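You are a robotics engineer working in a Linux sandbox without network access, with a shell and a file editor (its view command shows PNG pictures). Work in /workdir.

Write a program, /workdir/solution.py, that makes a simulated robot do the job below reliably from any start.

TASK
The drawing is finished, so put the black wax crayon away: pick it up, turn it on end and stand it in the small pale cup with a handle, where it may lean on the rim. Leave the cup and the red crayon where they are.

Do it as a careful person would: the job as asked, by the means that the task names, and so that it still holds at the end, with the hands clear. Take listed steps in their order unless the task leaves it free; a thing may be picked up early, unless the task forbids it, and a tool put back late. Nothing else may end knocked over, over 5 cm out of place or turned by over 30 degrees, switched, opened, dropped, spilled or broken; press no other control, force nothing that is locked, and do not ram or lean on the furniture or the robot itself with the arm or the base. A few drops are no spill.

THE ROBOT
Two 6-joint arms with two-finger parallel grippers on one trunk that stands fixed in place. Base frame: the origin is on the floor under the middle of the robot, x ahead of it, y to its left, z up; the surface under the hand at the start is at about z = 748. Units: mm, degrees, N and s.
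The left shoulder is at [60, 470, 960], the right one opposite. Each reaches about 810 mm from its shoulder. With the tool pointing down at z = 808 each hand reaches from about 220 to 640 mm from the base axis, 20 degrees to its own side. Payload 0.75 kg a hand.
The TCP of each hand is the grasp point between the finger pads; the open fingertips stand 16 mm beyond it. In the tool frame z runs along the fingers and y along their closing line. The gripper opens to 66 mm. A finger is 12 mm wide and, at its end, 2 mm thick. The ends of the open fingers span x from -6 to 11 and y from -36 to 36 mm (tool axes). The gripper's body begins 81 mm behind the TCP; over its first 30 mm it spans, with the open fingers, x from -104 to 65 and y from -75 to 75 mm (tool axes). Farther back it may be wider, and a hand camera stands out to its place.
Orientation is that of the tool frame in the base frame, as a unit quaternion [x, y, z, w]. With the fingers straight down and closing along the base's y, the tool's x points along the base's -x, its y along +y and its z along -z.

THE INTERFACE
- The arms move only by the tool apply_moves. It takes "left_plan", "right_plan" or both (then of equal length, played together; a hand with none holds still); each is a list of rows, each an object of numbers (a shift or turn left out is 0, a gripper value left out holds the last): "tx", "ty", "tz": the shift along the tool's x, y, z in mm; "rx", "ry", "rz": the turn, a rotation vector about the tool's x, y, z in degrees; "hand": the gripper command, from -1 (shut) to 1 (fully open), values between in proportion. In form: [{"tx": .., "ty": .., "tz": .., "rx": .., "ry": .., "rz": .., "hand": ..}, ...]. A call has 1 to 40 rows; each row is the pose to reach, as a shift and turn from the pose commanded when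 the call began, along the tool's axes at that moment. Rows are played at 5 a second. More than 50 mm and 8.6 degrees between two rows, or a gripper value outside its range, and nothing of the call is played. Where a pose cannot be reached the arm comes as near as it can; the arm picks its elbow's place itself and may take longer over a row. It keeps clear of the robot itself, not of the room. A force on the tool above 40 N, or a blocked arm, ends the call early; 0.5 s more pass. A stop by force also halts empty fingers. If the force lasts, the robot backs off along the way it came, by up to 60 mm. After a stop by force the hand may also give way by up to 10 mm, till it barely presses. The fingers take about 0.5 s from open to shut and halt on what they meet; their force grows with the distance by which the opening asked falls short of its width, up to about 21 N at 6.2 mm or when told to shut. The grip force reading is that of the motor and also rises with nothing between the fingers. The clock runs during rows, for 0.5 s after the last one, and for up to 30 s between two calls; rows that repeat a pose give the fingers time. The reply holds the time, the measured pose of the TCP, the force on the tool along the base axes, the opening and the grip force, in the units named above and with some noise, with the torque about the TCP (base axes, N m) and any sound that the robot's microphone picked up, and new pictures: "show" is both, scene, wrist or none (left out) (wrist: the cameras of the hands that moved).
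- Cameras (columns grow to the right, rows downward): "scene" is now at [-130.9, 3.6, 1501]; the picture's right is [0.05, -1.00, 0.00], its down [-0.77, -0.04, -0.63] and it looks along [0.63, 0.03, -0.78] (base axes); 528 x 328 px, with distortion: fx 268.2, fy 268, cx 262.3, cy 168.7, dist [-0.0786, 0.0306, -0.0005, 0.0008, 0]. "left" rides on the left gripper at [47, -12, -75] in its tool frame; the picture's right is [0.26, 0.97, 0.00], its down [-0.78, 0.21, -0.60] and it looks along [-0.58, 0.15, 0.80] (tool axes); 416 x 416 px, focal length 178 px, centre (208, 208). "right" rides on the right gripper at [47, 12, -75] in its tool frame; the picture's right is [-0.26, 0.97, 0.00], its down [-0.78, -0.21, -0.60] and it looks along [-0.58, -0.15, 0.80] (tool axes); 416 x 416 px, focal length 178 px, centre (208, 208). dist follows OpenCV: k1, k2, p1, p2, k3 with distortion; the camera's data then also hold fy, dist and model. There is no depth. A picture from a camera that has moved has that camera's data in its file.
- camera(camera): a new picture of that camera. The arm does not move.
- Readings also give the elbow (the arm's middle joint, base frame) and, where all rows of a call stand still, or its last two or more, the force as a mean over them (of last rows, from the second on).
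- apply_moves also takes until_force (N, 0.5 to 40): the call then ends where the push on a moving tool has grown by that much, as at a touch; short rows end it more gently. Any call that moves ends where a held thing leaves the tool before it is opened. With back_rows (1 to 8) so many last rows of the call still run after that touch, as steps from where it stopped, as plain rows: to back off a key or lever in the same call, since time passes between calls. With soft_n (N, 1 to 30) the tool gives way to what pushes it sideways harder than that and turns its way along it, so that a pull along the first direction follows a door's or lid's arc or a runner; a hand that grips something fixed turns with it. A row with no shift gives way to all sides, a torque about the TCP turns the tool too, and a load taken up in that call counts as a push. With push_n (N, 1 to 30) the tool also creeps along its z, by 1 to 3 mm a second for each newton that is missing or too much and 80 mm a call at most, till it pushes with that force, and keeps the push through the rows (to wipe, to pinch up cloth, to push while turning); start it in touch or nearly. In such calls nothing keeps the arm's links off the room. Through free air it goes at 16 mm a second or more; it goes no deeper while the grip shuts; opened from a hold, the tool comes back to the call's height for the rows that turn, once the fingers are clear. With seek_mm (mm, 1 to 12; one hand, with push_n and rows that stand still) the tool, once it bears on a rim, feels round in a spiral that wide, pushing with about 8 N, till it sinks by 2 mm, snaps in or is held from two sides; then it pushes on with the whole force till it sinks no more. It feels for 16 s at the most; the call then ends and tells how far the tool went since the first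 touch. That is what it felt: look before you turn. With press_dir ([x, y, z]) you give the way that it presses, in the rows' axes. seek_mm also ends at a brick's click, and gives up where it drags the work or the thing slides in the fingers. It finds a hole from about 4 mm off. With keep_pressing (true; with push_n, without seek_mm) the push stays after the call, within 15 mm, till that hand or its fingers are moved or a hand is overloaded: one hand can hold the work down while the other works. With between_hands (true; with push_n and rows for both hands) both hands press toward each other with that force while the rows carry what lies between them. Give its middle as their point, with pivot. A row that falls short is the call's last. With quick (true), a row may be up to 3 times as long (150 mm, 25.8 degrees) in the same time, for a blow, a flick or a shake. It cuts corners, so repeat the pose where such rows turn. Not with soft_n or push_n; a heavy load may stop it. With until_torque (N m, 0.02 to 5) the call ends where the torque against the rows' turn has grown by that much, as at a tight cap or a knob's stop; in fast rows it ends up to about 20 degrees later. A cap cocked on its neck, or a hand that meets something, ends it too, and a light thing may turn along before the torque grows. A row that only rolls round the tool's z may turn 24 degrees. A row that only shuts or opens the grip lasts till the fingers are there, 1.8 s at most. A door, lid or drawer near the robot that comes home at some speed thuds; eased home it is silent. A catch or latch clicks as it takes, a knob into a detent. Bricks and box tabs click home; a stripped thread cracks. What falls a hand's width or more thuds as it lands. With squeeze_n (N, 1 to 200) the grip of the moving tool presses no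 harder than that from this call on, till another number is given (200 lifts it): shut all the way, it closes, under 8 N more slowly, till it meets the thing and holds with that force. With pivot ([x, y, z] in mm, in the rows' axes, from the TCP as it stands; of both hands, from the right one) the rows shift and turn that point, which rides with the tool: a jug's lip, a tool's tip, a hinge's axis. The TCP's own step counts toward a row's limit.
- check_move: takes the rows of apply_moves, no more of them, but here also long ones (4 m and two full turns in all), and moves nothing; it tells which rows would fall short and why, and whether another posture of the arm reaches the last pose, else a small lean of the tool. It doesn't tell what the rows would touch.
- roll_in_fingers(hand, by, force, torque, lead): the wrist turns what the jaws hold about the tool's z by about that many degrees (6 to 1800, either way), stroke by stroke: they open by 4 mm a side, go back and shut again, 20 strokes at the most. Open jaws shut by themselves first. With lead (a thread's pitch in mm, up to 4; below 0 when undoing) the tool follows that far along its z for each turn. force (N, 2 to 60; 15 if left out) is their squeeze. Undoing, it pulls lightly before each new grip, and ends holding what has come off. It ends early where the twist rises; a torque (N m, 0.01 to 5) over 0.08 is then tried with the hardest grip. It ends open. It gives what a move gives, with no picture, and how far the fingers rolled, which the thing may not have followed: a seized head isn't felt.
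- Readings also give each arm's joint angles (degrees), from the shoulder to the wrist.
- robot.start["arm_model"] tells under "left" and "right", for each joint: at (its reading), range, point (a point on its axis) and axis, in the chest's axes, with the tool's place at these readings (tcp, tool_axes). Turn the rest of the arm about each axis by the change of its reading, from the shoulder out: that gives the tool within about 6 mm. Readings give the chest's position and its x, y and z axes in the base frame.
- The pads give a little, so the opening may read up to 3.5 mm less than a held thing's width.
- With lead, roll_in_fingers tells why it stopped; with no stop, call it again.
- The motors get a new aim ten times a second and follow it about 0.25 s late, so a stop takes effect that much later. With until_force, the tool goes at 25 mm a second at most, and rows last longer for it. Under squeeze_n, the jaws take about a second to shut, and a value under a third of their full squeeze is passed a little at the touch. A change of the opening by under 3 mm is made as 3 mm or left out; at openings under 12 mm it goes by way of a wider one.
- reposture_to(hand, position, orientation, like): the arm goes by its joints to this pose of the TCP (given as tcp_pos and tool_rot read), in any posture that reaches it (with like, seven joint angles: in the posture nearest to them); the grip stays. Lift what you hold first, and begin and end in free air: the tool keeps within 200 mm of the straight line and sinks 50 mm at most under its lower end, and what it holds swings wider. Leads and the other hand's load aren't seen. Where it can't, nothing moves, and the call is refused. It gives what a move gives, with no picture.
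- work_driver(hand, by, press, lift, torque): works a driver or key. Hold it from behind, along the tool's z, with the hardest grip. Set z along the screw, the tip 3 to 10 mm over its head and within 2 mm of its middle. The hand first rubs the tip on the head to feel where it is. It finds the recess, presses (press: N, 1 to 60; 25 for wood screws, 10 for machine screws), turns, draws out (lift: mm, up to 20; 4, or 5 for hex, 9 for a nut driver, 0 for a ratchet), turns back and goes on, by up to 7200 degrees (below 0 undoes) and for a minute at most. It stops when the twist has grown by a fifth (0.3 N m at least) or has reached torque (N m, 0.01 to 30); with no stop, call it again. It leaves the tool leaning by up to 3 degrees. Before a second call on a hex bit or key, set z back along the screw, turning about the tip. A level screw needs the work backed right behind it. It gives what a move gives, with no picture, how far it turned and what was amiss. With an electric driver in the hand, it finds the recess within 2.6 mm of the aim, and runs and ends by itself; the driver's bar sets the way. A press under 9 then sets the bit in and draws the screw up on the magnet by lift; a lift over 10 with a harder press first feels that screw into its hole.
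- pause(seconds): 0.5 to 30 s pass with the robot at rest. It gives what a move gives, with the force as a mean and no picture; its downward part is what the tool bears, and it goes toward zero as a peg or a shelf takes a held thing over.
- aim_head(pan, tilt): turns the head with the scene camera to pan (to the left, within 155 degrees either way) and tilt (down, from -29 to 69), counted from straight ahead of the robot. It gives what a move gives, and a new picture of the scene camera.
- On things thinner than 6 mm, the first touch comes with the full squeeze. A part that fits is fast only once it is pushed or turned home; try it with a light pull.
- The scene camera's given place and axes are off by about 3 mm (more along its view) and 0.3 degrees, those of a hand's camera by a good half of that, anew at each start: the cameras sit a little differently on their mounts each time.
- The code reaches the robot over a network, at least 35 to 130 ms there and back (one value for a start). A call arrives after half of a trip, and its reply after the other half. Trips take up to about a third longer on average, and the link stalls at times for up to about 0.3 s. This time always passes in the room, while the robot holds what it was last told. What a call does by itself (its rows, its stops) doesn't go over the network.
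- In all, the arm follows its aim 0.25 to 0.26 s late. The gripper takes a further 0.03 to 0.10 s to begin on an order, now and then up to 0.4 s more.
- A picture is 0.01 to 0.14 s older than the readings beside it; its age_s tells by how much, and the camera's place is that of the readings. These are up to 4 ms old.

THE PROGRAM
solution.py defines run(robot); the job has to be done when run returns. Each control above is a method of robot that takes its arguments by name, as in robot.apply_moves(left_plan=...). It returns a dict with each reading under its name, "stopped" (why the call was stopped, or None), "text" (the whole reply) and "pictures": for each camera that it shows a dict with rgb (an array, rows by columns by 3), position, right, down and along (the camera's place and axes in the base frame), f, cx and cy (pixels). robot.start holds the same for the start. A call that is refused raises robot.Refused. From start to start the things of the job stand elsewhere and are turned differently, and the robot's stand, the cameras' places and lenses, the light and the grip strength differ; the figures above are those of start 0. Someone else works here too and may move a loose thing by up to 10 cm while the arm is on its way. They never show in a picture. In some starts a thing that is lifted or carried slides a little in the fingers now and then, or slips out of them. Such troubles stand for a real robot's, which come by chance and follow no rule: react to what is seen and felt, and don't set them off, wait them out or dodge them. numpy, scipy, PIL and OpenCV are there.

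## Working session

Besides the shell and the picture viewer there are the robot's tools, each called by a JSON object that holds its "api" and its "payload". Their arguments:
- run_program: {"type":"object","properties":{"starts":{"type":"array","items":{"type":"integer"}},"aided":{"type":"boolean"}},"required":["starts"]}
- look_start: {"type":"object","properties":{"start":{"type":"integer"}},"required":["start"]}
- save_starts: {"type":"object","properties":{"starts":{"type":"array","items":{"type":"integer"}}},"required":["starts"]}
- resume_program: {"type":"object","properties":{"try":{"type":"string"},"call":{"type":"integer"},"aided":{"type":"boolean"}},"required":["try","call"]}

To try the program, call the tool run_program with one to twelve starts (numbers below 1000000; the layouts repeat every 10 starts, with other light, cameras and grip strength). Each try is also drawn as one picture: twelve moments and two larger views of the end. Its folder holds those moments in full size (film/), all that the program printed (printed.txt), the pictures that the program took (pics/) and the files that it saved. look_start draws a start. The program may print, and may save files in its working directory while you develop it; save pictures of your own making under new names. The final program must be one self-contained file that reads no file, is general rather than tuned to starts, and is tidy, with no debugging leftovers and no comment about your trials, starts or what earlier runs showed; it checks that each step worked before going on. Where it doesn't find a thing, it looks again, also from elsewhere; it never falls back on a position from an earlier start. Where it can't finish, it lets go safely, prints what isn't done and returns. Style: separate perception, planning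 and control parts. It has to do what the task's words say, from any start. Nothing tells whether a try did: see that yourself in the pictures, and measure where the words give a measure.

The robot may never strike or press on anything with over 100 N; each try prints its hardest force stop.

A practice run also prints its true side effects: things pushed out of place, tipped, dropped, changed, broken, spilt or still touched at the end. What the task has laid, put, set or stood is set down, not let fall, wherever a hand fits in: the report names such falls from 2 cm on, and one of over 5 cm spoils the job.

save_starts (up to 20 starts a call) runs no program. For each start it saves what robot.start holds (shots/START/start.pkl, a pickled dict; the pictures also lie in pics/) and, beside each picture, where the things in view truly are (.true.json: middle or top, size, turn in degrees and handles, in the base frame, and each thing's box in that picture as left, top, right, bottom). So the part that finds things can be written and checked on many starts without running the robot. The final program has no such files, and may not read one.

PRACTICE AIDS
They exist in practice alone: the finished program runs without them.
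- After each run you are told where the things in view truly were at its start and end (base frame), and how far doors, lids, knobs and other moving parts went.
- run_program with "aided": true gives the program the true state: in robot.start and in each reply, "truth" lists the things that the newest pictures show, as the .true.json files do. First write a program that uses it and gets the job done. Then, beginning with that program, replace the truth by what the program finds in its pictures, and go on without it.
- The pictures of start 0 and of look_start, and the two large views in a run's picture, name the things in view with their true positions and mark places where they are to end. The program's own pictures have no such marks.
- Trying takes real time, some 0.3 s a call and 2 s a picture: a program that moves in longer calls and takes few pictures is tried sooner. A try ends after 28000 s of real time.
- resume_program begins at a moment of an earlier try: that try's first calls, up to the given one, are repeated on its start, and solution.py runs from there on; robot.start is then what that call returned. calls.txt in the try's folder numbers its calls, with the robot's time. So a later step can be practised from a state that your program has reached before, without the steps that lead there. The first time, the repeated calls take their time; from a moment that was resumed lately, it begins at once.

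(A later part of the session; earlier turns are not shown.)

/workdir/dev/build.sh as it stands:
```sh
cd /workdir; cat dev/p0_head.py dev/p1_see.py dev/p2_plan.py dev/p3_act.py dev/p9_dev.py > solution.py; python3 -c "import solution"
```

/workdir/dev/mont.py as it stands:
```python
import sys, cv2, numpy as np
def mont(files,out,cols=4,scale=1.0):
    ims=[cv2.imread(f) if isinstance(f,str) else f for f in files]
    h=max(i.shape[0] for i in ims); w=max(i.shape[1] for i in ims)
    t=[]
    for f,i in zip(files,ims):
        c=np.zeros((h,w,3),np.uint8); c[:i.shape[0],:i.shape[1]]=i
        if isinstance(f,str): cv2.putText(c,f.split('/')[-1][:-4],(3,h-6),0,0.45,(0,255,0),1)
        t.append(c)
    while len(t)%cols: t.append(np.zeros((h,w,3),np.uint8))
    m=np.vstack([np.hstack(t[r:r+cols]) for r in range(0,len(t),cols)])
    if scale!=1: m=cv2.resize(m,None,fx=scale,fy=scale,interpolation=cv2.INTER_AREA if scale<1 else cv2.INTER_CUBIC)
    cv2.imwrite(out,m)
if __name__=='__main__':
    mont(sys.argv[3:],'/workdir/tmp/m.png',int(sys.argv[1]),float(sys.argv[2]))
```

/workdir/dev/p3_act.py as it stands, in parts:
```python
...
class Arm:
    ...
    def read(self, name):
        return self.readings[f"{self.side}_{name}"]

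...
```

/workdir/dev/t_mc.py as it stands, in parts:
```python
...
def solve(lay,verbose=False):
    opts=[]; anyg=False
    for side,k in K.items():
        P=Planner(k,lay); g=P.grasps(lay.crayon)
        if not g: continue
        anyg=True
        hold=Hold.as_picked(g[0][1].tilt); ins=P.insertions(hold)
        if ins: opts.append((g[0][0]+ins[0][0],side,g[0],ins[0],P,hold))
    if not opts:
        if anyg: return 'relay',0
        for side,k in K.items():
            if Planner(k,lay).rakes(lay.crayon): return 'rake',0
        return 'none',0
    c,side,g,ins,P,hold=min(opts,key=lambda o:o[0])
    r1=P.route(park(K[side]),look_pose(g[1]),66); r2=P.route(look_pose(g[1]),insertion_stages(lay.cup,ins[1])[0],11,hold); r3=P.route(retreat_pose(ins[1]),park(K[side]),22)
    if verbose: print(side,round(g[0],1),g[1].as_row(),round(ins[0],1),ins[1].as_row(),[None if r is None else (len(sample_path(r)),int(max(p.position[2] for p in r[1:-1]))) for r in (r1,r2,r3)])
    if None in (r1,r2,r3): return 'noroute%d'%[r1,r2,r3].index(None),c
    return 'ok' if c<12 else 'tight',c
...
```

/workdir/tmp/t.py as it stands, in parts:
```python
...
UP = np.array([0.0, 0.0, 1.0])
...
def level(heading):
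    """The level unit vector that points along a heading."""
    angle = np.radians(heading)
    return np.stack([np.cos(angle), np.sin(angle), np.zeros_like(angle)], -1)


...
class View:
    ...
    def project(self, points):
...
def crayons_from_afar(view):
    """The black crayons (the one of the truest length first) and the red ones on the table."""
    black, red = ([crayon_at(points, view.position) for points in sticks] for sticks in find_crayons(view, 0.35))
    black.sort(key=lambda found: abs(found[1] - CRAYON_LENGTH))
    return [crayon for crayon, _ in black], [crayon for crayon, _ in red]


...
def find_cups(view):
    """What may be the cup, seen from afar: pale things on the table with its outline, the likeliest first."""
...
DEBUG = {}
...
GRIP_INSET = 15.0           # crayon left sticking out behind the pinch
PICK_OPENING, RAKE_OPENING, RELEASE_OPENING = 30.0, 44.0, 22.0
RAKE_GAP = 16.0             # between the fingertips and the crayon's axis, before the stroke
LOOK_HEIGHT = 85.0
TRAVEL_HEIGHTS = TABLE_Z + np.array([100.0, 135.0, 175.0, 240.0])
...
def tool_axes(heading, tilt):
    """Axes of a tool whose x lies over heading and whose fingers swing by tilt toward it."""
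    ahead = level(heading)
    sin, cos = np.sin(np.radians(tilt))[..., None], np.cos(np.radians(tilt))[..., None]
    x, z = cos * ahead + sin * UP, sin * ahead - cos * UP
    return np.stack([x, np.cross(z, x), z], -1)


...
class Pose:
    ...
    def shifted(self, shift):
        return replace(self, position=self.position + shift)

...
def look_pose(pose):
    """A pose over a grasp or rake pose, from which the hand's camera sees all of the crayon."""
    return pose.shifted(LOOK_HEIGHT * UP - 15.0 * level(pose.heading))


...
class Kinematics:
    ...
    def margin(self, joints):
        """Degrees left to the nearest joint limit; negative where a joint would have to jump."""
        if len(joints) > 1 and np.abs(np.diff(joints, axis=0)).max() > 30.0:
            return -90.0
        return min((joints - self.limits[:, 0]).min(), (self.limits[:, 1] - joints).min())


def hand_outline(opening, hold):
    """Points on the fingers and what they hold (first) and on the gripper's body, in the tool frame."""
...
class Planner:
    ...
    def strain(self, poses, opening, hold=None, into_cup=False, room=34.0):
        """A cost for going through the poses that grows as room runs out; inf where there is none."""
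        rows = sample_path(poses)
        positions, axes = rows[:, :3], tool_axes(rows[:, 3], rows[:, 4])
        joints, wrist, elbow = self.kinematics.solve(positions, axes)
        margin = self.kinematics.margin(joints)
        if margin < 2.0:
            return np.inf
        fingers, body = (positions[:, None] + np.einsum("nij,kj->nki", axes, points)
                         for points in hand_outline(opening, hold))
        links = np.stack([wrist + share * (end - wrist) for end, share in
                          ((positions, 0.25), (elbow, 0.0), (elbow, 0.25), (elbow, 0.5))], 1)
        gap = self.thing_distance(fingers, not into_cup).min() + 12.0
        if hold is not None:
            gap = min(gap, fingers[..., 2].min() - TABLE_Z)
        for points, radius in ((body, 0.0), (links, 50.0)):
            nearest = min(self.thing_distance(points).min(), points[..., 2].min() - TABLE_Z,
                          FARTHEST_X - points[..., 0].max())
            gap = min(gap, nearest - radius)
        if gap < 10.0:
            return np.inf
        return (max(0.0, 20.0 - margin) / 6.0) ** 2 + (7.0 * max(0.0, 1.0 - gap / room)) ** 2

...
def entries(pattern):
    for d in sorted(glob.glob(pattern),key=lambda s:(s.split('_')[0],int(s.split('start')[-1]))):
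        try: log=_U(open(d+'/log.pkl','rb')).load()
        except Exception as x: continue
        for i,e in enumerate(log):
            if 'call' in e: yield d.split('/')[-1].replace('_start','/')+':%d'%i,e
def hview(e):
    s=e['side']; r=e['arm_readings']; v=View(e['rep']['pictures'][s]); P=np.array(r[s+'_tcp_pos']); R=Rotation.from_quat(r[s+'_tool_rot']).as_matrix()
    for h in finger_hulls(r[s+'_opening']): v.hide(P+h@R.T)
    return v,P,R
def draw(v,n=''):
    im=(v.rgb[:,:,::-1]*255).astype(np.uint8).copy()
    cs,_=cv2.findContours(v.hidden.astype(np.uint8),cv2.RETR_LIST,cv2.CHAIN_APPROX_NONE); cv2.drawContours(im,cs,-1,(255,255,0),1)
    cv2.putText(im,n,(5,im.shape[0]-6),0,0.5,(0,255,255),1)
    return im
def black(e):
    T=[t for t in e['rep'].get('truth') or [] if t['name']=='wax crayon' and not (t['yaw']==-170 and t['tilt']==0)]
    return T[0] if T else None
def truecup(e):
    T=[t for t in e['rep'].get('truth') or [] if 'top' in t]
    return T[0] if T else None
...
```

View /workdir/tmp/m.png

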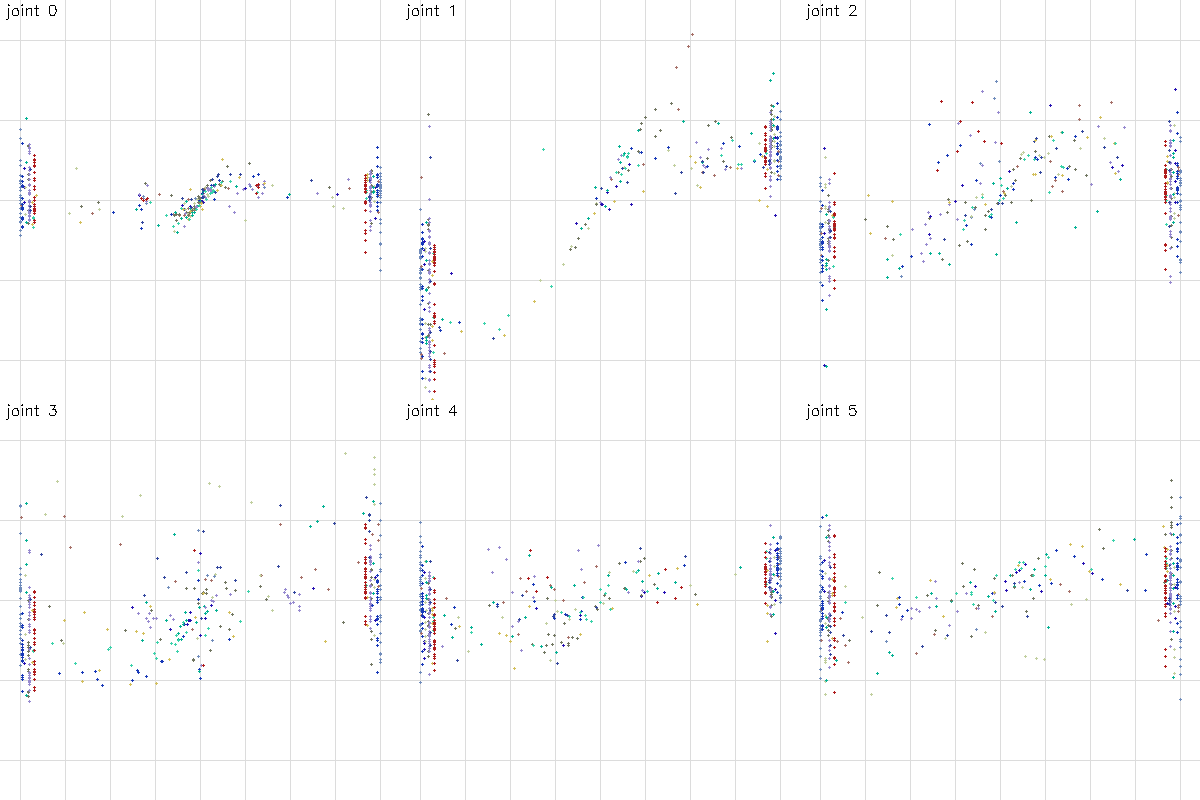

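```bash
cd /workdir && cut -c1-230 runs/010_start18/trace.txt | head -100; cat runs/010_start18/printed.txt
```

```text
1 check_move can_follow<travel<park left None every row is in reach
2 apply_moves travel<park left 1.8 5 [321.4 431.  997.6] F [13.4 -2.4  4.5] o 66.0
3 check_move can_follow<travel<park right None every row is in reach
4 apply_moves travel<park right 5.8 16 [ 321.5 -431.4  996.9] F [13.3  3.7  3.2] o 66.0
5 aim_head survey None 7.0 ([375.0, 50.0, 753.0], -135.0, 0) ([356.0, 210.0, 755.0], -19.0, None)
    dbg {'find_cup': array([44., 30.]), 'handle': array([15.,  6.])}
6 check_move can_follow<travel<fetch left None left hand would fall short: row 8, 9, 10, 11 (row 8: joint 6 at its end (1 is at the shoulder); short by 7.0 mm and 45.0 degrees; another posture of the arm reaches the last pose)
7 check_move can_follow<travel<fetch left None left hand would fall short: row 8, 9, 10, 11, 12 (row 8: joint 6 at its end (1 is at the shoulder); short by 7.0 mm and 57.0 degrees; another posture of the arm reaches the last pose)
8 check_move can_follow<travel<fetch left None left hand would fall short: row 8, 9, 10, 11, 12 (row 8: joint 6 at its end (1 is at the shoulder); short by 7.0 mm and 59.0 degrees; another posture of the arm reaches the last pose)
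9 check_move can_follow<travel<fetch left None left hand would fall short: row 8, 9, 10, 11 (row 8: joint 6 at its end (1 is at the shoulder); short by 7.0 mm and 48.0 degrees; another posture of the arm reaches the last pose)
10 check_move can_follow<travel<fetch right None every row is in reach
11 apply_moves travel<fetch right 13.4 17 [398.7  13.1 853.3] F [-23.1 -23.8  -0.2] o 30.0
12 camera look<come_down<fetch right None cr [366.   46.9 753.5] 134 ([375.0, 50.0, 753.0], -135.0, 0) ([356.0, 210.0, 755.0], -19.0, None)
13 apply_moves reach<come_down<fetch right 14.9 4 [389.2  32.8 788.2] F [-16.6 -20.6   4.7] o 30.0
14 camera look<come_down<fetch right None cr [371.4  51.4 736.8] -44 ([375.0, 50.0, 753.0], -135.0, 0) ([356.0, 210.0, 755.0], -19.0, None)
15 apply_moves reach<come_down<fetch right 16.1 2 [389.5  33.5 771.1] F [-10.7 -12.1   5.4] o 30.0
16 apply_moves reach<come_down<fetch right 17.1 2 [388.5  29.7 763.5] F [11.8 12.8  0.6] o 30.0
17 apply_moves reach<come_down<fetch right 18.1 2 [388.7  28.8 765.9] F [-17.1 -16.3   0.8] o 30.0
18 apply_moves reach<come_down<fetch right 19.1 2 [392.1  31.5 776.2] F [-22.3 -24.    3.1] o 30.0
19 apply_moves reach<come_down<fetch right 20.1 2 [393.6  32.8 775.6] F [8.  7.  3.8] o 30.0
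20 camera look<come_down<fetch right None cr [369.7  50.5 743.4] -44 ([375.0, 50.0, 753.0], -135.0, 0) ([356.0, 210.0, 755.0], -19.0, None)
21 apply_moves reach<come_down<fetch right 21.2 2 [389.9  28.1 758.8] F [11.8 11.6  1.2] o 30.0
22 apply_moves reach<come_down<fetch right 22.2 2 [387.4  28.4 759.5] F [-15.8 -18.4   1.7] o 30.0
23 apply_moves reach<come_down<fetch right 23.1 2 [388.8  30.7 768. ] F [-18.  -19.8   1.5] o 30.0
24 apply_moves reach<come_down<fetch right 24.1 2 [390.   32.2 770.1] F [-12.3 -14.7   2.6] o 30.0
25 apply_moves reach<come_down<fetch right 25.1 2 [390.1  31.8 766.8] F [10.8 10.9  1.5] o 30.0
26 apply_moves touch_down<come_down<fetch right 26.3 3 [390.   31.7 766.5] F [-5.7 -6.9  3.8] o 30.0
27 apply_moves touch_down<come_down<fetch right 27.5 3 [390.1  31.9 765.6] F [-9.  -7.6  4.9] o 30.0
28 apply_moves touch_down<come_down<fetch right 28.7 3 [390.2  31.8 762.2] F [-2.1 -3.3  5.4] o 30.0
29 apply_moves touch_down<come_down<fetch right 29.9 3 [389.6  31.2 760.2] F [-11.9 -13.4   5.9] o 30.0
30 apply_moves touch_down<come_down<fetch right 31.1 3 [390.5  32.1 758.3] F [-8.3 -9.5  7. ] o 29.6
31 apply_moves touch_down<come_down<fetch right 32.3 3 [390.6  32.2 758.2] F [-12.6 -14.3   8. ] o 29.6
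32 apply_moves touch_down<come_down<fetch right 33.5 3 [391.   32.9 757.9] F [ 0.1 -1.5  8.5] o 29.4
33 apply_moves touch_down<come_down<fetch right 34.7 3 [391.1  33.  757.8] F [ -8.1 -10.7  12.1] o 29.2
34 apply_moves touch_down<come_down<fetch right 35.7 2 [391.2  33.1 757.8] F [-23.6 -26.7  11.6] o 28.8
35 apply_moves shut<pick_up<fetch right 37.3 4 [392.4  33.9 757.9] F [-20.1 -21.6   9.6] o 9.6
36 apply_moves reach<pick_up<fetch right 38.7 4 [394.7  17.4 809.3] F [ 4.5  5.4 -8.7] o 9.4
37 apply_moves reach<pick_up<fetch right 39.9 3 [408.1  26.1 869.2] F [-20.3 -19.6   0. ] o 9.4
38 apply_moves reach<pick_up<fetch right 41.4 2 [400.9  18.6 820.4] F [0.  0.1 0.1] o 9.4 stops so far: 1, the hardest at 40 N stopped in row 2 (right hand): the force on the tool passed its limit at 40 N (the readings are from af
39 apply_moves park right 42.5 3 [398.6  16.2 839.8] F [ 4.2  6.3 -7.5] o 9.4 stops so far: 1, the hardest at 40 N
40 check_move can_follow<travel<park right None every row is in reach
41 apply_moves travel<park right 46.7 17 [ 320.7 -433.   997.3] F [13.8  3.2  2.7] o 9.4 stops so far: 1, the hardest at 40 N
42 aim_head survey None 47.8 ([299.0, -428.0, 974.0], -92.0, 30) ([356.0, 210.0, 755.0], -19.0, None)
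    dbg {'find_cup': array([44., 27.]), 'handle': array([20., 12.])}
43 check_move can_follow<travel<deliver right None every row is in reach
44 apply_moves travel<deliver right 52.1 15 [ 346.8 -122.1  948.5] F [-11.2 -14.7  -4.2] o 9.4 stops so far: 1, the hardest at 40 N
45 apply_moves travel<deliver right 55.5 14 [371.5 111.4 912.9] F [ 0.1 -1.9  4.8] o 9.4 stops so far: 1, the hardest at 40 N
46 camera look<look_while_holding<stand_in_cup<deliver right None ([380.0, 114.0, 884.0], -14.0, 85) ([356.0, 210.0, 755.0], -19.0, None)
    dbg {'length': np.float64(70.5), 'track': array([100.,  60.,  45.])}
47 apply_moves reach<stand_in_cup<deliver right 58.1 4 [341.5 180.  887.8] F [-12.4 -22.    1.5] o 9.4 stops so far: 1, the hardest at 40 N
48 apply_moves reach<stand_in_cup<deliver right 59.1 2 [340.6 181.3 890.9] F [-12.5 -22.9   2.8] o 9.4 stops so far: 1, the hardest at 40 N
49 camera look<look_while_holding<stand_in_cup<deliver right None cup [350.1 216.6 800.3] ([350.0, 182.0, 859.0], -14.0, 84) ([356.0, 210.0, 755.0], -19.0, None)
    dbg {'length': np.float64(72.0), 'track': array([72., 64., 54.])}
50 apply_moves reach<stand_in_cup<deliver right 61.2 3 [349.  214.5 894.5] F [-15.9 -31.5   0.1] o 9.4 stops so far: 1, the hardest at 40 N
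51 camera look<stand_in_cup<deliver right None cup [350.2 214.8 808.9] ([359.0, 215.0, 863.0], -14.0, 84) ([356.0, 210.0, 755.0], -19.0, None)
    dbg {'track': array([54., 68., 60.])}
52 apply_moves reach<stand_in_cup<deliver right 62.9 2 [349.1 216.9 870.6] F [ -5.8 -11.3   4.9] o 9.4 stops so far: 1, the hardest at 40 N
53 apply_moves reach<stand_in_cup<deliver right 63.9 2 [352.2 215.6 868.3] F [4.9 8.5 4.3] o 9.4 stops so far: 1, the hardest at 40 N
54 camera look<stand_in_cup<deliver right None cup [351.3 214.3 809.3] ([362.0, 216.0, 836.0], -14.0, 84) ([356.0, 210.0, 755.0], -19.0, None)
    dbg {'track': array([88., 70., 64.])}
55 apply_moves reach<stand_in_cup<deliver right 65.5 2 [351.3 213.5 847.4] F [3.2 5.9 4.5] o 9.4 stops so far: 1, the hardest at 40 N
56 camera look<stand_in_cup<deliver right None cup [349.6 214.4 808. ] ([362.0, 214.0, 816.0], -14.0, 84) ([356.0, 210.0, 755.0], -19.0, None)
    dbg {'track': array([79., 70., 68.])}
57 apply_moves reach<stand_in_cup<deliver right 67.2 2 [351.2 213.1 829.7] F [2.6 5.5 4.8] o 9.4 stops so far: 1, the hardest at 40 N
58 apply_moves let_go<stand_in_cup<deliver right 69.0 5 [350.7 212.7 826.9] F [4.6 8.4 3.2] o 22.4 stops so far: 1, the hardest at 40 N
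59 apply_moves reach<stand_in_cup<deliver right 70.3 4 [338.  171.5 847.9] F [12.7 23.2 -9. ] o 22.4 stops so far: 1, the hardest at 40 N
60 apply_moves reach<stand_in_cup<deliver right 71.3 2 [339.4 171.4 871.8] F [-3.1 -4.1 -9.3] o 22.4 stops so far: 1, the hardest at 40 N
61 camera look<stand_in_cup<deliver right None cup [348.2 214.8 808.1] ([351.0, 196.0, 796.0], -5.0, 109) ([357.0, 209.0, 755.0], -21.0, None)
    dbg {'track': array([100.,  63.,  51.]), 'in_cup': np.float64(1.0)}
62 check_move can_follow<travel<park right None every row is in reach
63 apply_moves travel<park right 76.1 15 [ 332.3 -117.   940.8] F [11.3 15.8  1.7] o 22.4 stops so far: 1, the hardest at 40 N
64 apply_moves travel<park right 79.7 15 [ 320.  -431.5  996.4] F [13.8  2.6  2.8] o 22.4 stops so far: 1, the hardest at 40 N
65 aim_head survey None 80.8 ([351.0, 196.0, 796.0], -5.0, 109) ([357.0, 209.0, 755.0], -21.0, None)
    dbg {'find_cup': array([48., 26.]), 'handle': array([16., 10.])}
Looking again: stopped in row 2 (right hand): the force on the tool passed its limit at 40 N (the readings are from after the stop); the commanded pose is now the measured one.
The black crayon stands in the cup.
```

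```bash
cd /workdir && cut -c1-330 runs/010_start16/trace.txt | head -75; cat runs/010_start16/printed.txt
```

```text
1 check_move can_follow<travel<park left None every row is in reach
2 apply_moves travel<park left 3.2 12 [320.5 431.3 999.4] F [13.  -1.8  3.6] o 65.9
3 check_move can_follow<travel<park right None every row is in reach
4 apply_moves travel<park right 6.5 12 [ 320.7 -432.7 1000.8] F [12.4  2.8  5. ] o 65.9
5 aim_head survey None 7.6 ([269.0, -49.0, 753.0], 60.0, 0) ([403.0, 84.0, 755.0], 22.0, None)
    dbg {'find_cup': array([46.,  0.]), 'handle': array([39.,  4.])}
6 check_move can_follow<travel<fetch right None every row is in reach
7 apply_moves travel<fetch right 12.2 15 [311.5 -73.9 854.4] F [-10.4 -12.2   2.7] o 30.0
8 camera look<come_down<fetch right None cr [274.9 -50.3 753.5] 150 ([269.0, -49.0, 753.0], 60.0, 0) ([403.0, 84.0, 755.0], 22.0, None)
9 apply_moves reach<come_down<fetch right 13.5 3 [293.  -55.3 810.2] F [3.5 1.9 5.7] o 30.0
10 camera look<come_down<fetch right None cr [268.3 -45.4 756.6] -32 ([328.0, -7.0, 754.0], 142.0, 148) ([403.0, 84.0, 755.0], 22.0, None)
11 apply_moves park right 14.8 3 [287.5 -60.7 845. ] F [-0.8 -0.7 -9.6] o 30.0
12 check_move can_follow<travel<park right None every row is in reach
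13 apply_moves travel<park right 18.6 15 [ 321.3 -430.3  997.5] F [ 8.7  1.9 -2.6] o 30.0
14 aim_head survey None 19.6 ([331.0, -7.0, 754.0], 142.0, 169) ([403.0, 84.0, 755.0], 22.0, None)
    dbg {'find_cup': array([45.,  0.]), 'handle': array([39.,  3.])}
15 check_move can_follow<travel<fetch right None right hand would fall short: row 8, 9, 10, 11, 12 (row 8: joint 6 at its end (1 is at the shoulder); short by 8.0 mm and 60.0 degrees; another posture of the arm reaches the last pose)
16 check_move can_follow<travel<fetch right None right hand would fall short: row 8, 9, 10, 11 (row 8: joint 6 at its end (1 is at the shoulder); short by 8.0 mm and 45.0 degrees; another posture of the arm reaches the last pose)
17 check_move can_follow<travel<fetch right None right hand would fall short: row 8, 9, 10, 11 (row 8: joint 6 at its end (1 is at the shoulder); short by 8.0 mm and 48.0 degrees; another posture of the arm reaches the last pose)
18 check_move can_follow<travel<fetch right None right hand would fall short: row 8, 9, 10, 11, 12 (row 8: joint 6 at its end (1 is at the shoulder); short by 8.0 mm and 57.0 degrees; another posture of the arm reaches the last pose)
19 check_move can_follow<travel<fetch left None every row is in reach
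20 apply_moves travel<fetch left 27.1 23 [312.8 -38.1 851.5] F [-10.4  30.6  -1.5] o 30.0
21 camera look<come_down<fetch left None cr [336.5  -7.1 753.5] -129 ([331.0, -7.0, 754.0], 142.0, 169) ([403.0, 84.0, 755.0], 22.0, None)
22 apply_moves reach<come_down<fetch left 28.4 3 [322.  -34.9 804.9] F [ 1.9 -5.7  4.6] o 30.0
23 camera look<come_down<fetch left None cr [339.5 -12.5 751.1] -132 ([331.0, -7.0, 754.0], 142.0, 169) ([403.0, 84.0, 755.0], 22.0, None)
24 apply_moves reach<come_down<fetch left 29.5 2 [320.9 -29.1 775.2] F [ 1.8 -6.6  3.5] o 30.0
25 apply_moves reach<come_down<fetch left 30.4 2 [319.7 -29.1 773. ] F [-10.5  27.2   3.3] o 30.0
26 apply_moves reach<come_down<fetch left 31.4 2 [319.7 -30.5 777.2] F [-11.1  27.8   4.2] o 30.0
27 camera look<come_down<fetch left None cr [336.2 -12.6 750.2] -132 ([331.0, -7.0, 754.0], 142.0, 169) ([403.0, 84.0, 755.0], 22.0, None)
28 apply_moves reach<come_down<fetch left 32.5 2 [317.3 -32.8 775.9] F [-1.6  3.2  4.6] o 30.0
29 apply_moves reach<come_down<fetch left 33.5 2 [317.7 -33.6 775.2] F [ 2.3 -5.6  4.6] o 30.0
30 apply_moves reach<come_down<fetch left 34.4 2 [315.7 -29.2 767.1] F [  4.4 -13.6   1.4] o 30.0
31 apply_moves reach<come_down<fetch left 35.4 2 [316.4 -30.5 772.8] F [-9.6 22.6  1.4] o 30.0
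32 apply_moves touch_down<come_down<fetch left 36.5 3 [316.8 -31.1 773.2] F [-10.5  23.7   2.9] o 30.0
33 apply_moves touch_down<come_down<fetch left 37.7 3 [317.2 -32.  773.1] F [-1.5  3.   2.9] o 30.0
34 apply_moves touch_down<come_down<fetch left 38.9 3 [317.1 -31.5 770.2] F [-6.1 15.7  4.9] o 30.0
35 apply_moves touch_down<come_down<fetch left 40.1 3 [317.7 -32.5 769.9] F [-3.2  5.5  4.9] o 30.0
36 apply_moves touch_down<come_down<fetch left 41.2 3 [317.6 -32.3 767.9] F [-5.1 10.6  4.7] o 30.0
37 apply_moves touch_down<come_down<fetch left 42.4 3 [317.8 -33.  766.4] F [-1.2  0.5  5.5] o 30.0
38 apply_moves touch_down<come_down<fetch left 43.6 3 [318.  -32.9 763.4] F [-1.1  1.5  5. ] o 30.0
39 apply_moves touch_down<come_down<fetch left 44.7 3 [317.8 -32.8 762.7] F [-9.  21.3  6.8] o 29.7
40 apply_moves touch_down<come_down<fetch left 45.9 3 [318.1 -33.  762.6] F [-1.9  1.5 10.4] o 29.2
41 apply_moves touch_down<come_down<fetch left 46.9 2 [318.  -33.  762.6] F [-2.3  2.4  7.5] o 29.2
42 apply_moves shut<pick_up<fetch left 48.4 4 [318.7 -32.9 762.5] F [-10.6  24.2   5.9] o 9.5
43 apply_moves reach<pick_up<fetch left 49.8 4 [304.2 -34.5 820.3] F [-0.2  2.4 -6.3] o 9.5
44 apply_moves reach<pick_up<fetch left 50.7 2 [309.6 -50.3 867.6] F [-3.1 11.1  1.2] o 9.5 left hand out of reach, approached as far as the arm can: row 1 (row 1: joint 2 at its end (1 is at the shoulder); short by 3.0 mm and 0.0 degrees)
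45 apply_moves park left 51.5 15 [308.3 -47.2 867.8] F [ 1.4 -3.5 -2.4] o 9.5 left hand out of reach, approached as far as the arm can: row 1 (row 1: the arm is stretched; short by 13.0 mm and 0.0 degrees)
46 apply_moves park left 52.4 15 [307.2 -44.2 869. ] F [ 2.7 -7.5 -5.5] o 9.5 left hand out of reach, approached as far as the arm can: row 1 (row 1: joint 2 at its end (1 is at the shoulder); short by 13.0 mm and 0.0 degrees)
47 apply_moves park left 53.5 14 [307.1 -42.5 899.9] F [-0.2  0.5 -5.7] o 9.5 left hand out of reach, approached as far as the arm can: row 2 (row 2: the arm is stretched; short by 28.0 mm and 0.0 degrees)
48 apply_moves park left 54.4 14 [306.7 -41.4 917.8] F [-0.5  2.7 -2.8] o 9.5 left hand out of reach, approached as far as the arm can: row 1 (row 1: the arm is stretched; short by 20.0 mm and 0.0 degrees)
49 apply_moves park left 55.3 14 [306.9 -41.3 918.8] F [ 0.7 -0.7 -2.4] o 9.5 left hand out of reach, approached as far as the arm can: row 1 (row 1: the arm is stretched; short by 21.0 mm and 1.0 degrees)
50 apply_moves park left 56.2 14 [306.6 -40.8 919. ] F [ 0.3 -2.  -5.1] o 9.5 left hand out of reach, approached as far as the arm can: row 1 (row 1: the arm is stretched; short by 21.0 mm and 1.0 degrees)
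51 apply_moves park left 57.1 14 [305.5 -38.3 917.4] F [ 3.  -6.  -5.5] o 9.5 left hand out of reach, approached as far as the arm can: row 1 (row 1: the arm is stretched; short by 19.0 mm and 1.0 degrees)
52 apply_moves park left 58.1 14 [305.3 -37.4 920. ] F [  4.7 -11.   -3.6] o 9.5 left hand out of reach, approached as far as the arm can: row 1 (row 1: the arm is stretched; short by 22.0 mm and 0.0 degrees)
53 apply_moves park left 59.0 14 [304.7 -36.  931. ] F [  4.5 -10.2  -4.4] o 9.5 left hand out of reach, approached as far as the arm can: row 1 (row 1: the arm is stretched; short by 12.0 mm and 0.0 degrees)
54 apply_moves park left 60.0 13 [303.5 -33.9 934.4] F [ 0.2 -0.2 -6.8] o 9.5 left hand out of reach, approached as far as the arm can: row 1 (row 1: the arm is stretched; short by 25.0 mm and 0.0 degrees)
55 apply_moves park<give_up left 63.8 13 [302.5 -32.8 941.2] F [-0.2  0.5 -7. ] o 9.5 left hand out of reach, approached as far as the arm can: row 1 (row 1: the arm is stretched; short by 20.0 mm and 0.0 degrees)
Looking again: the crayon isn't where it was seen.
Looking again: a pose was out of reach.
Looking again: a pose was out of reach.
Looking again: a pose was out of reach.
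Looking again: a pose was out of reach.
Looking again: a pose was out of reach.
Looking again: a pose was out of reach.
Looking again: a pose was out of reach.
Looking again: a pose was out of reach.
Looking again: a pose was out of reach.
Looking again: a pose was out of reach.
Looking again: a pose was out of reach.
While stopping: there is no room to lay the crayon down.
While stopping: a pose was out of reach.
Not done: the black crayon doesn't stand in the cup.
```

```bash
cd /workdir && cp dev/p2_plan.py dev/p2_plan_v010.py && cp dev/p3_act.py dev/p3_act_v010.py && cp dev/p1_see.py dev/p1_see_v010.py && python3 - <<'EOF'
s=open('dev/p2_plan.py').read()
s=s.replace('''    """A pose over a grasp or rake pose, from which the hand's camera sees all of the crayon."""
    return pose.shifted(LOOK_HEIGHT * UP - 15.0 * level(pose.heading))''','''    """A pose over a grasp or rake pose, from which the hand's camera sees the crayon ahead of the fingers."""
    return pose.shifted(-LOOK_DISTANCE * tool_axes(pose.heading, pose.tilt - 6.0)[:, 2])''')
s=s.replace("LOOK_HEIGHT = 85.0","LOOK_DISTANCE = 95.0")
s=s.replace('''        """Degrees left to the nearest joint limit; negative where a joint would have to jump."""
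        if len(joints) > 1 and np.abs(np.diff(joints, axis=0)).max() > 30.0:
            return -90.0
        return min((joints - self.limits[:, 0]).min(), (self.limits[:, 1] - joints).min())''','''        """Degrees left to the nearest joint limit; negative where a joint would have to jump.

        The elbow's count half, as a nearly stretched arm is hard to steer.
        """
        if len(joints) > 1 and np.abs(np.diff(joints, axis=0)).max() > 30.0:
            return -90.0
        return min(((joints - self.limits[:, 0]) * (1, 1, 0.5, 1, 1, 1)).min(), (self.limits[:, 1] - joints).min())''')
s=s.replace("(max(0.0, 20.0 - margin) / 6.0) ** 2","(max(0.0, 20.0 - margin) / 4.5) ** 2")
open('dev/p2_plan.py','w').write(s)
EOF
sed -i 's/print(side,round(g\[0\],1)/print(side,"q",K[side].solve(g[1].position[None],g[1].axes[None])[0][0][1:3],K[side].solve(ins[1].position[None],ins[1].axes[None])[0][0][1:3],round(g[0],1)/' dev/t_mc.py
cat dev/p0_head.py dev/p1_see.py dev/p2_plan.py dev/t_mc.py > tmp/t.py; (time python3 tmp/t.py 300 > tmp/a.txt) 2>&1 | grep real &
sed 's/RELEASE_OPENING = 30.0/RELEASE_OPENING = 40.0/' tmp/t.py > tmp/t2.py; python3 tmp/t2.py 300 > tmp/b.txt; wait; cat tmp/a.txt tmp/b.txt
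```

```text
real	5m20.745s
right q [53. 65.] [54. 65.] 1.9 [327. -33. 765. 167.  22.] 0.6 [ 415.  118.  826. -101.  -53.] [(16, 855), (21, 899), (21, 962)]
right q [46. 82.] [37. 96.] 0.0 [ 397. -123.  764.  137.   28.] 0.0 [247.  47. 827. -70. -47.] [(13, 852), (30, 900), (21, 1000)]
left q [49. 76.] [ 33. 104.] 0.0 [ 462.   87.  764. -101.   28.] 0.0 [385. 350. 827.  50. -47.] [(15, 852), (38, 900), (25, 1000)]
right q [45. 83.] [50. 73.] 2.2 [ 332.  -91.  765. -201.   22.] 0.0 [ 460.  -12.  826. -181.  -53.] [(14, 855), (14, 899), (17, 1000)]
right q [42. 90.] [ 31. 106.] 0.0 [ 357. -236.  764. -159.   28.] 0.0 [277.  12. 827. -84. -47.] [(10, 852), (19, 900), (19, 1000)]
left q [37. 96.] [ 39. 107.] 10.2 [283. 112. 764. 124.   8.] 0.0 [376.  89. 826.  80. -67.] [(13, 859), (16, 899), (22, 1000)]
right q [42. 88.] [50. 72.] 1.0 [292. -62. 765. 150.  22.] 0.0 [ 405.   85.  826. -152.  -53.] [(14, 855), (17, 899), (19, 1000)]
right q [49. 73.] [45. 82.] 1.3 [ 406. -192.  765.  214.   22.] 0.0 [286. 112. 826. -81. -53.] [(12, 855), (18, 899), (24, 962)]
left q [38. 95.] [ 39. 101.] 6.8 [358.  68. 765. -37.  15.] 0.0 [355. 209. 826.  49. -60.] [(38, 858), (21, 923), (26, 1000)]
right q [ 35. 103.] [49. 75.] 1.8 [299. -40. 765.  76.  22.] 0.0 [ 330.  118.  826. -145.  -53.] [(19, 855), (28, 899), (20, 1000)]
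11.247193813323975
8 cup noroute1 [375.  50. 753.] -225 [349. 134. 806.] 25
8 cup noroute1 [375.  50. 753.] -225 [392. 122. 806.] 33
5 crayon none [185. 133. 753.] -86 [376.  91. 806.] 38
5 crayon none [201. 101. 753.] -12 [376.  91. 806.] 37
[(('crayon', 'none'), 2), (('crayon', 'ok'), 159), (('crayon', 'rake'), 7), (('crayon', 'tight'), 18), (('cup', 'noroute1'), 2), (('cup', 'ok'), 79), (('cup', 'tight'), 11)]
right q [53. 65.] [54. 65.] 1.9 [327. -33. 765. 167.  22.] 0.6 [ 415.  118.  826. -101.  -53.] [(16, 855), (21, 899), (21, 962)]
right q [46. 82.] [37. 96.] 0.0 [ 397. -123.  764.  137.   28.] 0.0 [247.  47. 827. -70. -47.] [(13, 852), (30, 900), (21, 1000)]
left q [49. 76.] [ 33. 104.] 0.0 [ 462.   87.  764. -101.   28.] 0.0 [385. 350. 827.  50. -47.] [(15, 852), (38, 900), (25, 1000)]
right q [45. 83.] [50. 73.] 2.2 [ 332.  -91.  765. -201.   22.] 0.0 [ 460.  -12.  826. -181.  -53.] [(14, 855), (14, 899), (17, 1000)]
right q [42. 90.] [ 31. 106.] 0.0 [ 357. -236.  764. -159.   28.] 0.0 [277.  12. 827. -84. -47.] [(10, 852), (19, 900), (19, 1000)]
left q [37. 96.] [ 39. 107.] 10.2 [283. 112. 764. 124.   8.] 0.0 [376.  89. 826.  80. -67.] [(13, 859), (16, 899), (22, 1000)]
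right q [42. 88.] [50. 72.] 1.0 [292. -62. 765. 150.  22.] 0.0 [ 405.   85.  826. -152.  -53.] [(14, 855), (17, 899), (19, 1000)]
right q [49. 73.] [45. 82.] 1.3 [ 406. -192.  765.  214.   22.] 0.0 [286. 112. 826. -81. -53.] [(12, 855), (18, 899), (24, 962)]
left q [38. 95.] [ 39. 101.] 6.8 [358.  68. 765. -37.  15.] 0.0 [355. 209. 826.  49. -60.] [(38, 858), (21, 923), (26, 1000)]
right q [ 35. 103.] [49. 75.] 1.8 [299. -40. 765.  76.  22.] 0.0 [ 330.  118.  826. -145.  -53.] [(19, 855), (28, 899), (20, 1000)]
12.020800590515137
8 cup noroute1 [375.  50. 753.] -225 [349. 134. 806.] 25
8 cup noroute1 [375.  50. 753.] -225 [392. 122. 806.] 33
5 crayon none [185. 133. 753.] -86 [376.  91. 806.] 38
8 cup noroute1 [375.  50. 753.] -225 [400. 142. 806.] 53
5 crayon none [201. 101. 753.] -12 [376.  91. 806.] 37
[(('crayon', 'none'), 2), (('crayon', 'ok'), 157), (('crayon', 'rake'), 7), (('crayon', 'tight'), 20), (('cup', 'noroute1'), 3), (('cup', 'ok'), 79), (('cup', 'tight'), 10)]
```

```bash
cd /workdir && diff dev/p2_plan_v010.py dev/p2_plan.py; diff dev/p3_act_v010.py dev/p3_act.py && diff dev/p1_see_v010.py dev/p1_see.py && echo same; ps aux | grep -c "tmp/t"; for k in 13 20 26; do echo == $k; grep -E "camera|aim_head" runs/010_start$k/trace.txt | cut -c1-200 | head -16; done
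```

```text
8c8
< LOOK_HEIGHT = 85.0
---
> LOOK_DISTANCE = 95.0
99,100c99,100
<     """A pose over a grasp or rake pose, from which the hand's camera sees all of the crayon."""
<     return pose.shifted(LOOK_HEIGHT * UP - 15.0 * level(pose.heading))
---
>     """A pose over a grasp or rake pose, from which the hand's camera sees the crayon ahead of the fingers."""
>     return pose.shifted(-LOOK_DISTANCE * tool_axes(pose.heading, pose.tilt - 6.0)[:, 2])
189c189,192
<         """Degrees left to the nearest joint limit; negative where a joint would have to jump."""
---
>         """Degrees left to the nearest joint limit; negative where a joint would have to jump.
> 
>         The elbow's count half, as a nearly stretched arm is hard to steer.
>         """
192c195
<         return min((joints - self.limits[:, 0]).min(), (self.limits[:, 1] - joints).min())
---
>         return min(((joints - self.limits[:, 0]) * (1, 1, 0.5, 1, 1, 1)).min(), (self.limits[:, 1] - joints).min())
265c268
<         return (max(0.0, 20.0 - margin) / 6.0) ** 2 + (7.0 * max(0.0, 1.0 - gap / room)) ** 2
---
>         return (max(0.0, 20.0 - margin) / 4.5) ** 2 + (7.0 * max(0.0, 1.0 - gap / room)) ** 2
same
1
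== 13
5 aim_head survey None 7.2 ([307.0, -80.0, 753.0], -111.0, 0) ([458.0, -12.0, 755.0], -62.0, None)
8 camera look<come_down<fetch right None cr [303.8 -80.1 753.5] 159 ([307.0, -80.0, 753.0], -111.0, 0) ([458.0, -12.0, 755.0], -62.0, None)
10 camera look<come_down<fetch right None cr [298.8 -88.3 754.8] -19 ([273.0, -154.0, 754.0], -8.0, 162) ([458.0, -12.0, 755.0], -62.0, None)
14 aim_head survey None 20.8 ([273.0, -154.0, 754.0], -8.0, 162) ([458.0, -12.0, 755.0], -62.0, None)
17 camera look<come_down<fetch right None cr [ 269.6 -150.6  753.5] 82 ([273.0, -154.0, 754.0], -8.0, 162) ([458.0, -12.0, 755.0], -62.0, None)
20 aim_head survey None 31.3 ([273.0, -154.0, 754.0], -8.0, 162) ([458.0, -12.0, 755.0], -62.0, None)
23 camera look<come_down<fetch right None cr [ 269.4 -152.2  753.5] 82 ([273.0, -154.0, 754.0], -8.0, 162) ([458.0, -12.0, 755.0], -62.0, None)
26 aim_head survey None 41.8 ([273.0, -154.0, 754.0], -8.0, 162) ([458.0, -12.0, 755.0], -62.0, None)
29 camera look<search_for_crayon left None ([273.0, -154.0, 754.0], -8.0, 162) ([458.0, -12.0, 755.0], -62.0, None)
34 camera look<scout<search_for_crayon left None ([273.0, -154.0, 754.0], -8.0, 162) ([458.0, -12.0, 755.0], -62.0, None)
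37 camera look<scout<search_for_crayon left None ([273.0, -154.0, 754.0], -8.0, 162) ([458.0, -12.0, 755.0], -62.0, None)
40 camera look<scout<search_for_crayon left None ([273.0, -154.0, 754.0], -8.0, 162) ([458.0, -12.0, 755.0], -62.0, None)
43 camera look<scout<search_for_crayon left None ([273.0, -154.0, 754.0], -8.0, 162) ([458.0, -12.0, 755.0], -62.0, None)
48 camera look<scout<search_for_crayon right None ([273.0, -154.0, 754.0], -8.0, 162) ([458.0, -12.0, 755.0], -62.0, None)
51 camera look<scout<search_for_crayon right None ([273.0, -154.0, 754.0], -8.0, 162) ([458.0, -12.0, 755.0], -62.0, None)
54 camera look<scout<search_for_crayon right None ([273.0, -154.0, 754.0], -8.0, 162) ([458.0, -12.0, 755.0], -62.0, None)
== 20
5 aim_head survey None 7.6 ([301.0, -27.0, 753.0], 77.0, 0) ([415.0, 116.0, 755.0], 92.0, None)
8 camera look<come_down<fetch right None cr [301.6 -24.7 753.5] 168 ([301.0, -27.0, 753.0], 77.0, 0) ([415.0, 116.0, 755.0], 92.0, None)
10 camera look<come_down<fetch right None cr [299.9 -32.1 742. ] -15 ([301.0, -27.0, 753.0], 77.0, 0) ([415.0, 116.0, 755.0], 92.0, None)
12 camera look<come_down<fetch right None cr [298.  -30.7 744.1] -15 ([301.0, -27.0, 753.0], 77.0, 0) ([415.0, 116.0, 755.0], 92.0, None)
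16 aim_head survey None 21.6 ([301.0, -27.0, 753.0], 77.0, 0) ([415.0, 116.0, 755.0], 92.0, None)
19 camera look<come_down<fetch right None cr [301.8 -24.6 753.5] 168 ([301.0, -27.0, 753.0], 77.0, 0) ([415.0, 116.0, 755.0], 92.0, None)
22 camera look<come_down<fetch right None cr [300.1 -32.4 741.1] -15 ([301.0, -27.0, 753.0], 77.0, 0) ([415.0, 116.0, 755.0], 92.0, None)
26 aim_head survey None 35.2 ([301.0, -27.0, 753.0], 77.0, 0) ([415.0, 116.0, 755.0], 92.0, None)
29 camera look<search_for_crayon left None ([301.0, -27.0, 753.0], 77.0, 0) ([415.0, 116.0, 755.0], 92.0, None)
34 camera look<scout<search_for_crayon left None ([301.0, -27.0, 753.0], 77.0, 0)
37 camera look<scout<search_for_crayon left None ([301.0, -27.0, 753.0], 77.0, 0) ([415.0, 116.0, 755.0], 92.0, None)
40 camera look<scout<search_for_crayon left None ([301.0, -27.0, 753.0], 77.0, 0) ([415.0, 116.0, 755.0], 92.0, None)
43 camera look<scout<search_for_crayon left None ([301.0, -27.0, 753.0], 77.0, 0) ([415.0, 116.0, 755.0], 92.0, None)
48 camera look<scout<search_for_crayon right None ([301.0, -27.0, 753.0], 77.0, 0) ([415.0, 116.0, 755.0], 92.0, None)
51 camera look<scout<search_for_crayon right None ([301.0, -27.0, 753.0], 77.0, 0) ([415.0, 116.0, 755.0], 92.0, None)
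54 camera look<scout<search_for_crayon right None ([301.0, -27.0, 753.0], 77.0, 0) ([415.0, 116.0, 755.0], 92.0, None)
== 26
5 aim_head survey None 6.9 ([269.0, -49.0, 753.0], 60.0, 0) ([403.0, 84.0, 755.0], 22.0, None)
8 camera look<come_down<fetch right None cr [268.6 -51.7 753.5] 149 ([269.0, -49.0, 753.0], 60.0, 0) ([403.0, 84.0, 755.0], 22.0, None)
11 aim_head survey None 16.2 ([269.0, -49.0, 753.0], 60.0, 0) ([403.0, 84.0, 755.0], 22.0, None)
14 camera look<come_down<fetch right None cr [268.6 -51.8 753.5] 149 ([269.0, -49.0, 753.0], 60.0, 0) ([403.0, 84.0, 755.0], 22.0, None)
17 aim_head survey None 25.5 ([269.0, -49.0, 753.0], 60.0, 0) ([403.0, 84.0, 755.0], 22.0, None)
20 camera look<search_for_crayon left None ([269.0, -49.0, 753.0], 60.0, 0) ([403.0, 84.0, 755.0], 22.0, None)
25 camera look<scout<search_for_crayon left None ([269.0, -49.0, 753.0], 60.0, 0) ([403.0, 84.0, 755.0], 22.0, None)
28 camera look<scout<search_for_crayon left None ([269.0, -49.0, 753.0], 60.0, 0) ([403.0, 84.0, 755.0], 22.0, None)
31 camera look<scout<search_for_crayon left None ([269.0, -49.0, 753.0], 60.0, 0) ([403.0, 84.0, 755.0], 22.0, None)
34 camera look<scout<search_for_crayon left None ([269.0, -49.0, 753.0], 60.0, 0) ([403.0, 84.0, 755.0], 22.0, None)
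39 camera look<scout<search_for_crayon right None ([269.0, -49.0, 753.0], 60.0, 0) ([403.0, 84.0, 755.0], 22.0, None)
42 camera look<scout<search_for_crayon right None ([269.0, -49.0, 753.0], 60.0, 0) ([403.0, 84.0, 755.0], 22.0, None)
45 camera look<scout<search_for_crayon right None ([269.0, -49.0, 753.0], 60.0, 0) ([403.0, 84.0, 755.0], 22.0, None)
48 camera look<scout<search_for_crayon right None ([269.0, -49.0, 753.0], 60.0, 0) ([403.0, 84.0, 755.0], 22.0, None)
51 aim_head survey None 65.0 ([269.0, -49.0, 753.0], 60.0, 0) ([403.0, 84.0, 755.0], 22.0, None)
54 camera look<come_down<fetch right None cr [268.5 -51.8 753.5] 149 ([269.0, -49.0, 753.0], 60.0, 0) ([403.0, 84.0, 755.0], 22.0, None)
```

```bash
cd /workdir && cat > dev/t_scout.py <<'EOF'
ims=[]; k=0
for n,e in entries(sys.argv[1]):
    if e['call']=='camera' and 'scout' in e['tag'] and int(n.split(':')[1])<58:
        v,P,R=hview(e); t=black(e); tc=truecup(e)
        b,r=crayons_from_afar(v); cups=find_cups(v)
        im=draw(v,n)
        for c,col in [(x,(0,255,0)) for x in b]+[(x,(255,0,255)) for x in r]:
            p=v.project(np.array(c.ends)).astype(int); cv2.line(im,tuple(p[0]),tuple(p[1]),col,1)
        for c in cups: cv2.circle(im,tuple(v.project(c.rim).astype(int)),4,(0,0,255),-1)
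        print(n,'black',t and t['centre'],[c.centre for c in b],'red',[c.centre for c in r],'cup',tc and tc['top'],[c.rim for c in cups],DEBUG.get('find_cup'))
        ims.append(im)
mont(ims[:16],'tmp/m.png',4,0.9)
EOF
cat dev/p0_head.py dev/p1_see.py dev/p2_plan.py dev/t_log.py dev/t_scout.py > tmp/t.py && time python3 tmp/t.py 'runs/010_*'
```

```text
010/13:34 black [273.0, -154.0, 754.0] [] red [] cup [458.0, -12.0, 755.0] [array([244., 494., 806.])] (np.float64(0.2580038011074066), np.float64(0.23019111156463623))
010/13:37 black [273.0, -154.0, 754.0] [] red [] cup [458.0, -12.0, 755.0] [array([460., -17., 806.]), array([236., 356., 806.])] (np.float64(0.43046993017196655), np.float64(0.2748546004295349))
010/13:40 black [273.0, -154.0, 754.0] [] red [] cup [458.0, -12.0, 755.0] [] (np.float64(0.2200000286102295), np.float64(0.2200000286102295))
010/13:43 black [273.0, -154.0, 754.0] [] red [] cup [458.0, -12.0, 755.0] [] (np.float64(0.2200000286102295), np.float64(0.2200000286102295))
010/13:48 black [273.0, -154.0, 754.0] [] red [] cup [458.0, -12.0, 755.0] [] (np.float64(0.2296636998653412), np.float64(0.2200000286102295))
010/13:51 black [273.0, -154.0, 754.0] [array([ 263.4, -138.1,  753.5])] red [array([ 459.5, -215. ,  753.5])] cup [458.0, -12.0, 755.0] [array([458.,   8., 806.])] (np.float64(0.36279985308647156), np.float64(0.22883254289627075))
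010/13:54 black [273.0, -154.0, 754.0] [array([ 252.9, -160.1,  753.5])] red [] cup [458.0, -12.0, 755.0] [array([ 430., -196.,  806.])] (np.float64(0.2525678873062134), np.float64(0.2200000286102295))
010/13:57 black [273.0, -154.0, 754.0] [] red [] cup [458.0, -12.0, 755.0] [] (np.float64(0.22003568708896637), np.float64(0.2200000286102295))
010/15:34 black [337.0, 185.0, 754.0] [] red [] cup [376.0, 91.0, 755.0] [] (np.float64(0.2326820343732834), np.float64(0.22814717888832092))
010/15:37 black [337.0, 185.0, 754.0] [] red [] cup [376.0, 91.0, 755.0] [array([376.,  87., 806.]), array([229., 297., 806.])] (np.float64(0.4894050657749176), np.float64(0.2564573884010315))
010/15:40 black [337.0, 185.0, 754.0] [array([329. , 177.4, 753.5])] red [] cup [376.0, 91.0, 755.0] [array([370.,  90., 806.])] (np.float64(0.42722389101982117), np.float64(0.23245769739151))
010/15:43 black [337.0, 185.0, 754.0] [array([333.5, 167.9, 753.5])] red [] cup [376.0, 91.0, 755.0] [] (np.float64(0.22024624049663544), np.float64(0.2201310396194458))
010/15:48 black [337.0, 185.0, 754.0] [] red [] cup [376.0, 91.0, 755.0] [] (np.float64(0.24317334592342377), np.float64(0.22255608439445496))
010/15:51 black [337.0, 185.0, 754.0] [] red [array([342.8, -97. , 753.5])] cup [376.0, 91.0, 755.0] [] (np.float64(0.2473052591085434), np.float64(0.24569177627563477))
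010/15:54 black [337.0, 185.0, 754.0] [] red [array([ 342.2, -108. ,  753.5])] cup [376.0, 91.0, 755.0] [] (np.float64(0.23593947291374207), np.float64(0.2200000286102295))
010/15:57 black [337.0, 185.0, 754.0] [] red [] cup [376.0, 91.0, 755.0] [] (np.float64(0.22000005841255188), np.float64(0.2200000286102295))
010/20:34 black [301.0, -27.0, 753.0] [] red [] cup None [array([227., 527., 806.]), array([266., 172., 806.])] (np.float64(0.2915547490119934), np.float64(0.2527165710926056))
010/20:37 black [301.0, -27.0, 753.0] [] red [] cup [415.0, 116.0, 755.0] [array([238., 407., 806.]), array([252., 348., 806.]), array([260., -17., 806.])] (np.float64(0.3109380602836609), np.float64(0.2633596658706665))
010/20:40 black [301.0, -27.0, 753.0] [] red [] cup [415.0, 116.0, 755.0] [array([419., 120., 806.]), array([439.,  13., 806.])] (np.float64(0.4019938111305237), np.float64(0.2730676829814911))
010/20:43 black [301.0, -27.0, 753.0] [] red [] cup [415.0, 116.0, 755.0] [array([401., 118., 806.]), array([439., 208., 806.]), array([521., 471., 806.])] (np.float64(0.34052175283432007), np.float64(0.2937392294406891))
010/20:48 black [301.0, -27.0, 753.0] [] red [array([ 338.4, -333.6,  753.5])] cup [415.0, 116.0, 755.0] [] (np.float64(0.24978278577327728), np.float64(0.2355089783668518))
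010/20:51 black [301.0, -27.0, 753.0] [] red [] cup [415.0, 116.0, 755.0] [array([ 268., -328.,  806.])] (np.float64(0.25280022621154785), np.float64(0.2472570687532425))
010/20:54 black [301.0, -27.0, 753.0] [array([311.4, -33.9, 753.5])] red [array([ 334.7, -326.6,  753.5])] cup [415.0, 116.0, 755.0] [array([ 446., -272.,  806.]), array([ 435., -216.,  806.])] (np.float64(0.2648496627807617), np.float64(0.26006409525871277))
010/20:57 black [301.0, -27.0, 753.0] [] red [array([ 342. , -325.8,  753.5])] cup [415.0, 116.0, 755.0] [] (np.float64(0.22933998703956604), np.float64(0.22914013266563416))
010/26:25 black [269.0, -49.0, 753.0] [] red [] cup [403.0, 84.0, 755.0] [array([253., 527., 806.])] (np.float64(0.26258963346481323), np.float64(0.22808662056922913))
010/26:28 black [269.0, -49.0, 753.0] [] red [] cup [403.0, 84.0, 755.0] [array([407.,  81., 806.]), array([245., 420., 806.]), array([244., 378., 806.])] (np.float64(0.5188388824462891), np.float64(0.35631415247917175))
010/26:31 black [269.0, -49.0, 753.0] [] red [] cup [403.0, 84.0, 755.0] [array([407.,  84., 806.]), array([431.,  22., 806.])] (np.float64(0.6109731793403625), np.float64(0.2863008379936218))
010/26:34 black [269.0, -49.0, 753.0] [] red [] cup [403.0, 84.0, 755.0] [array([396., 132., 806.]), array([435., 211., 806.])] (np.float64(0.3407743275165558), np.float64(0.2963884770870209))
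010/26:39 black [269.0, -49.0, 753.0] [] red [] cup [403.0, 84.0, 755.0] [] (np.float64(0.23762264847755432), np.float64(0.2200000286102295))
010/26:42 black [269.0, -49.0, 753.0] [] red [array([ 388.3, -163.8,  753.5])] cup [403.0, 84.0, 755.0] [] (np.float64(0.22936470806598663), np.float64(0.22921770811080933))
010/26:45 black [269.0, -49.0, 753.0] [] red [array([ 386.4, -160.2,  753.5])] cup [403.0, 84.0, 755.0] [array([435., -20., 806.])] (np.float64(0.2586680054664612), np.float64(0.2200000286102295))
010/26:48 black [269.0, -49.0, 753.0] [] red [array([ 393.2, -154.8,  753.5])] cup [403.0, 84.0, 755.0] [array([ 436., -211.,  806.])] (np.float64(0.2969752550125122), np.float64(0.2200000286102295))
real	0m22.912s
user	0m14.032s
sys	0m8.597s
```

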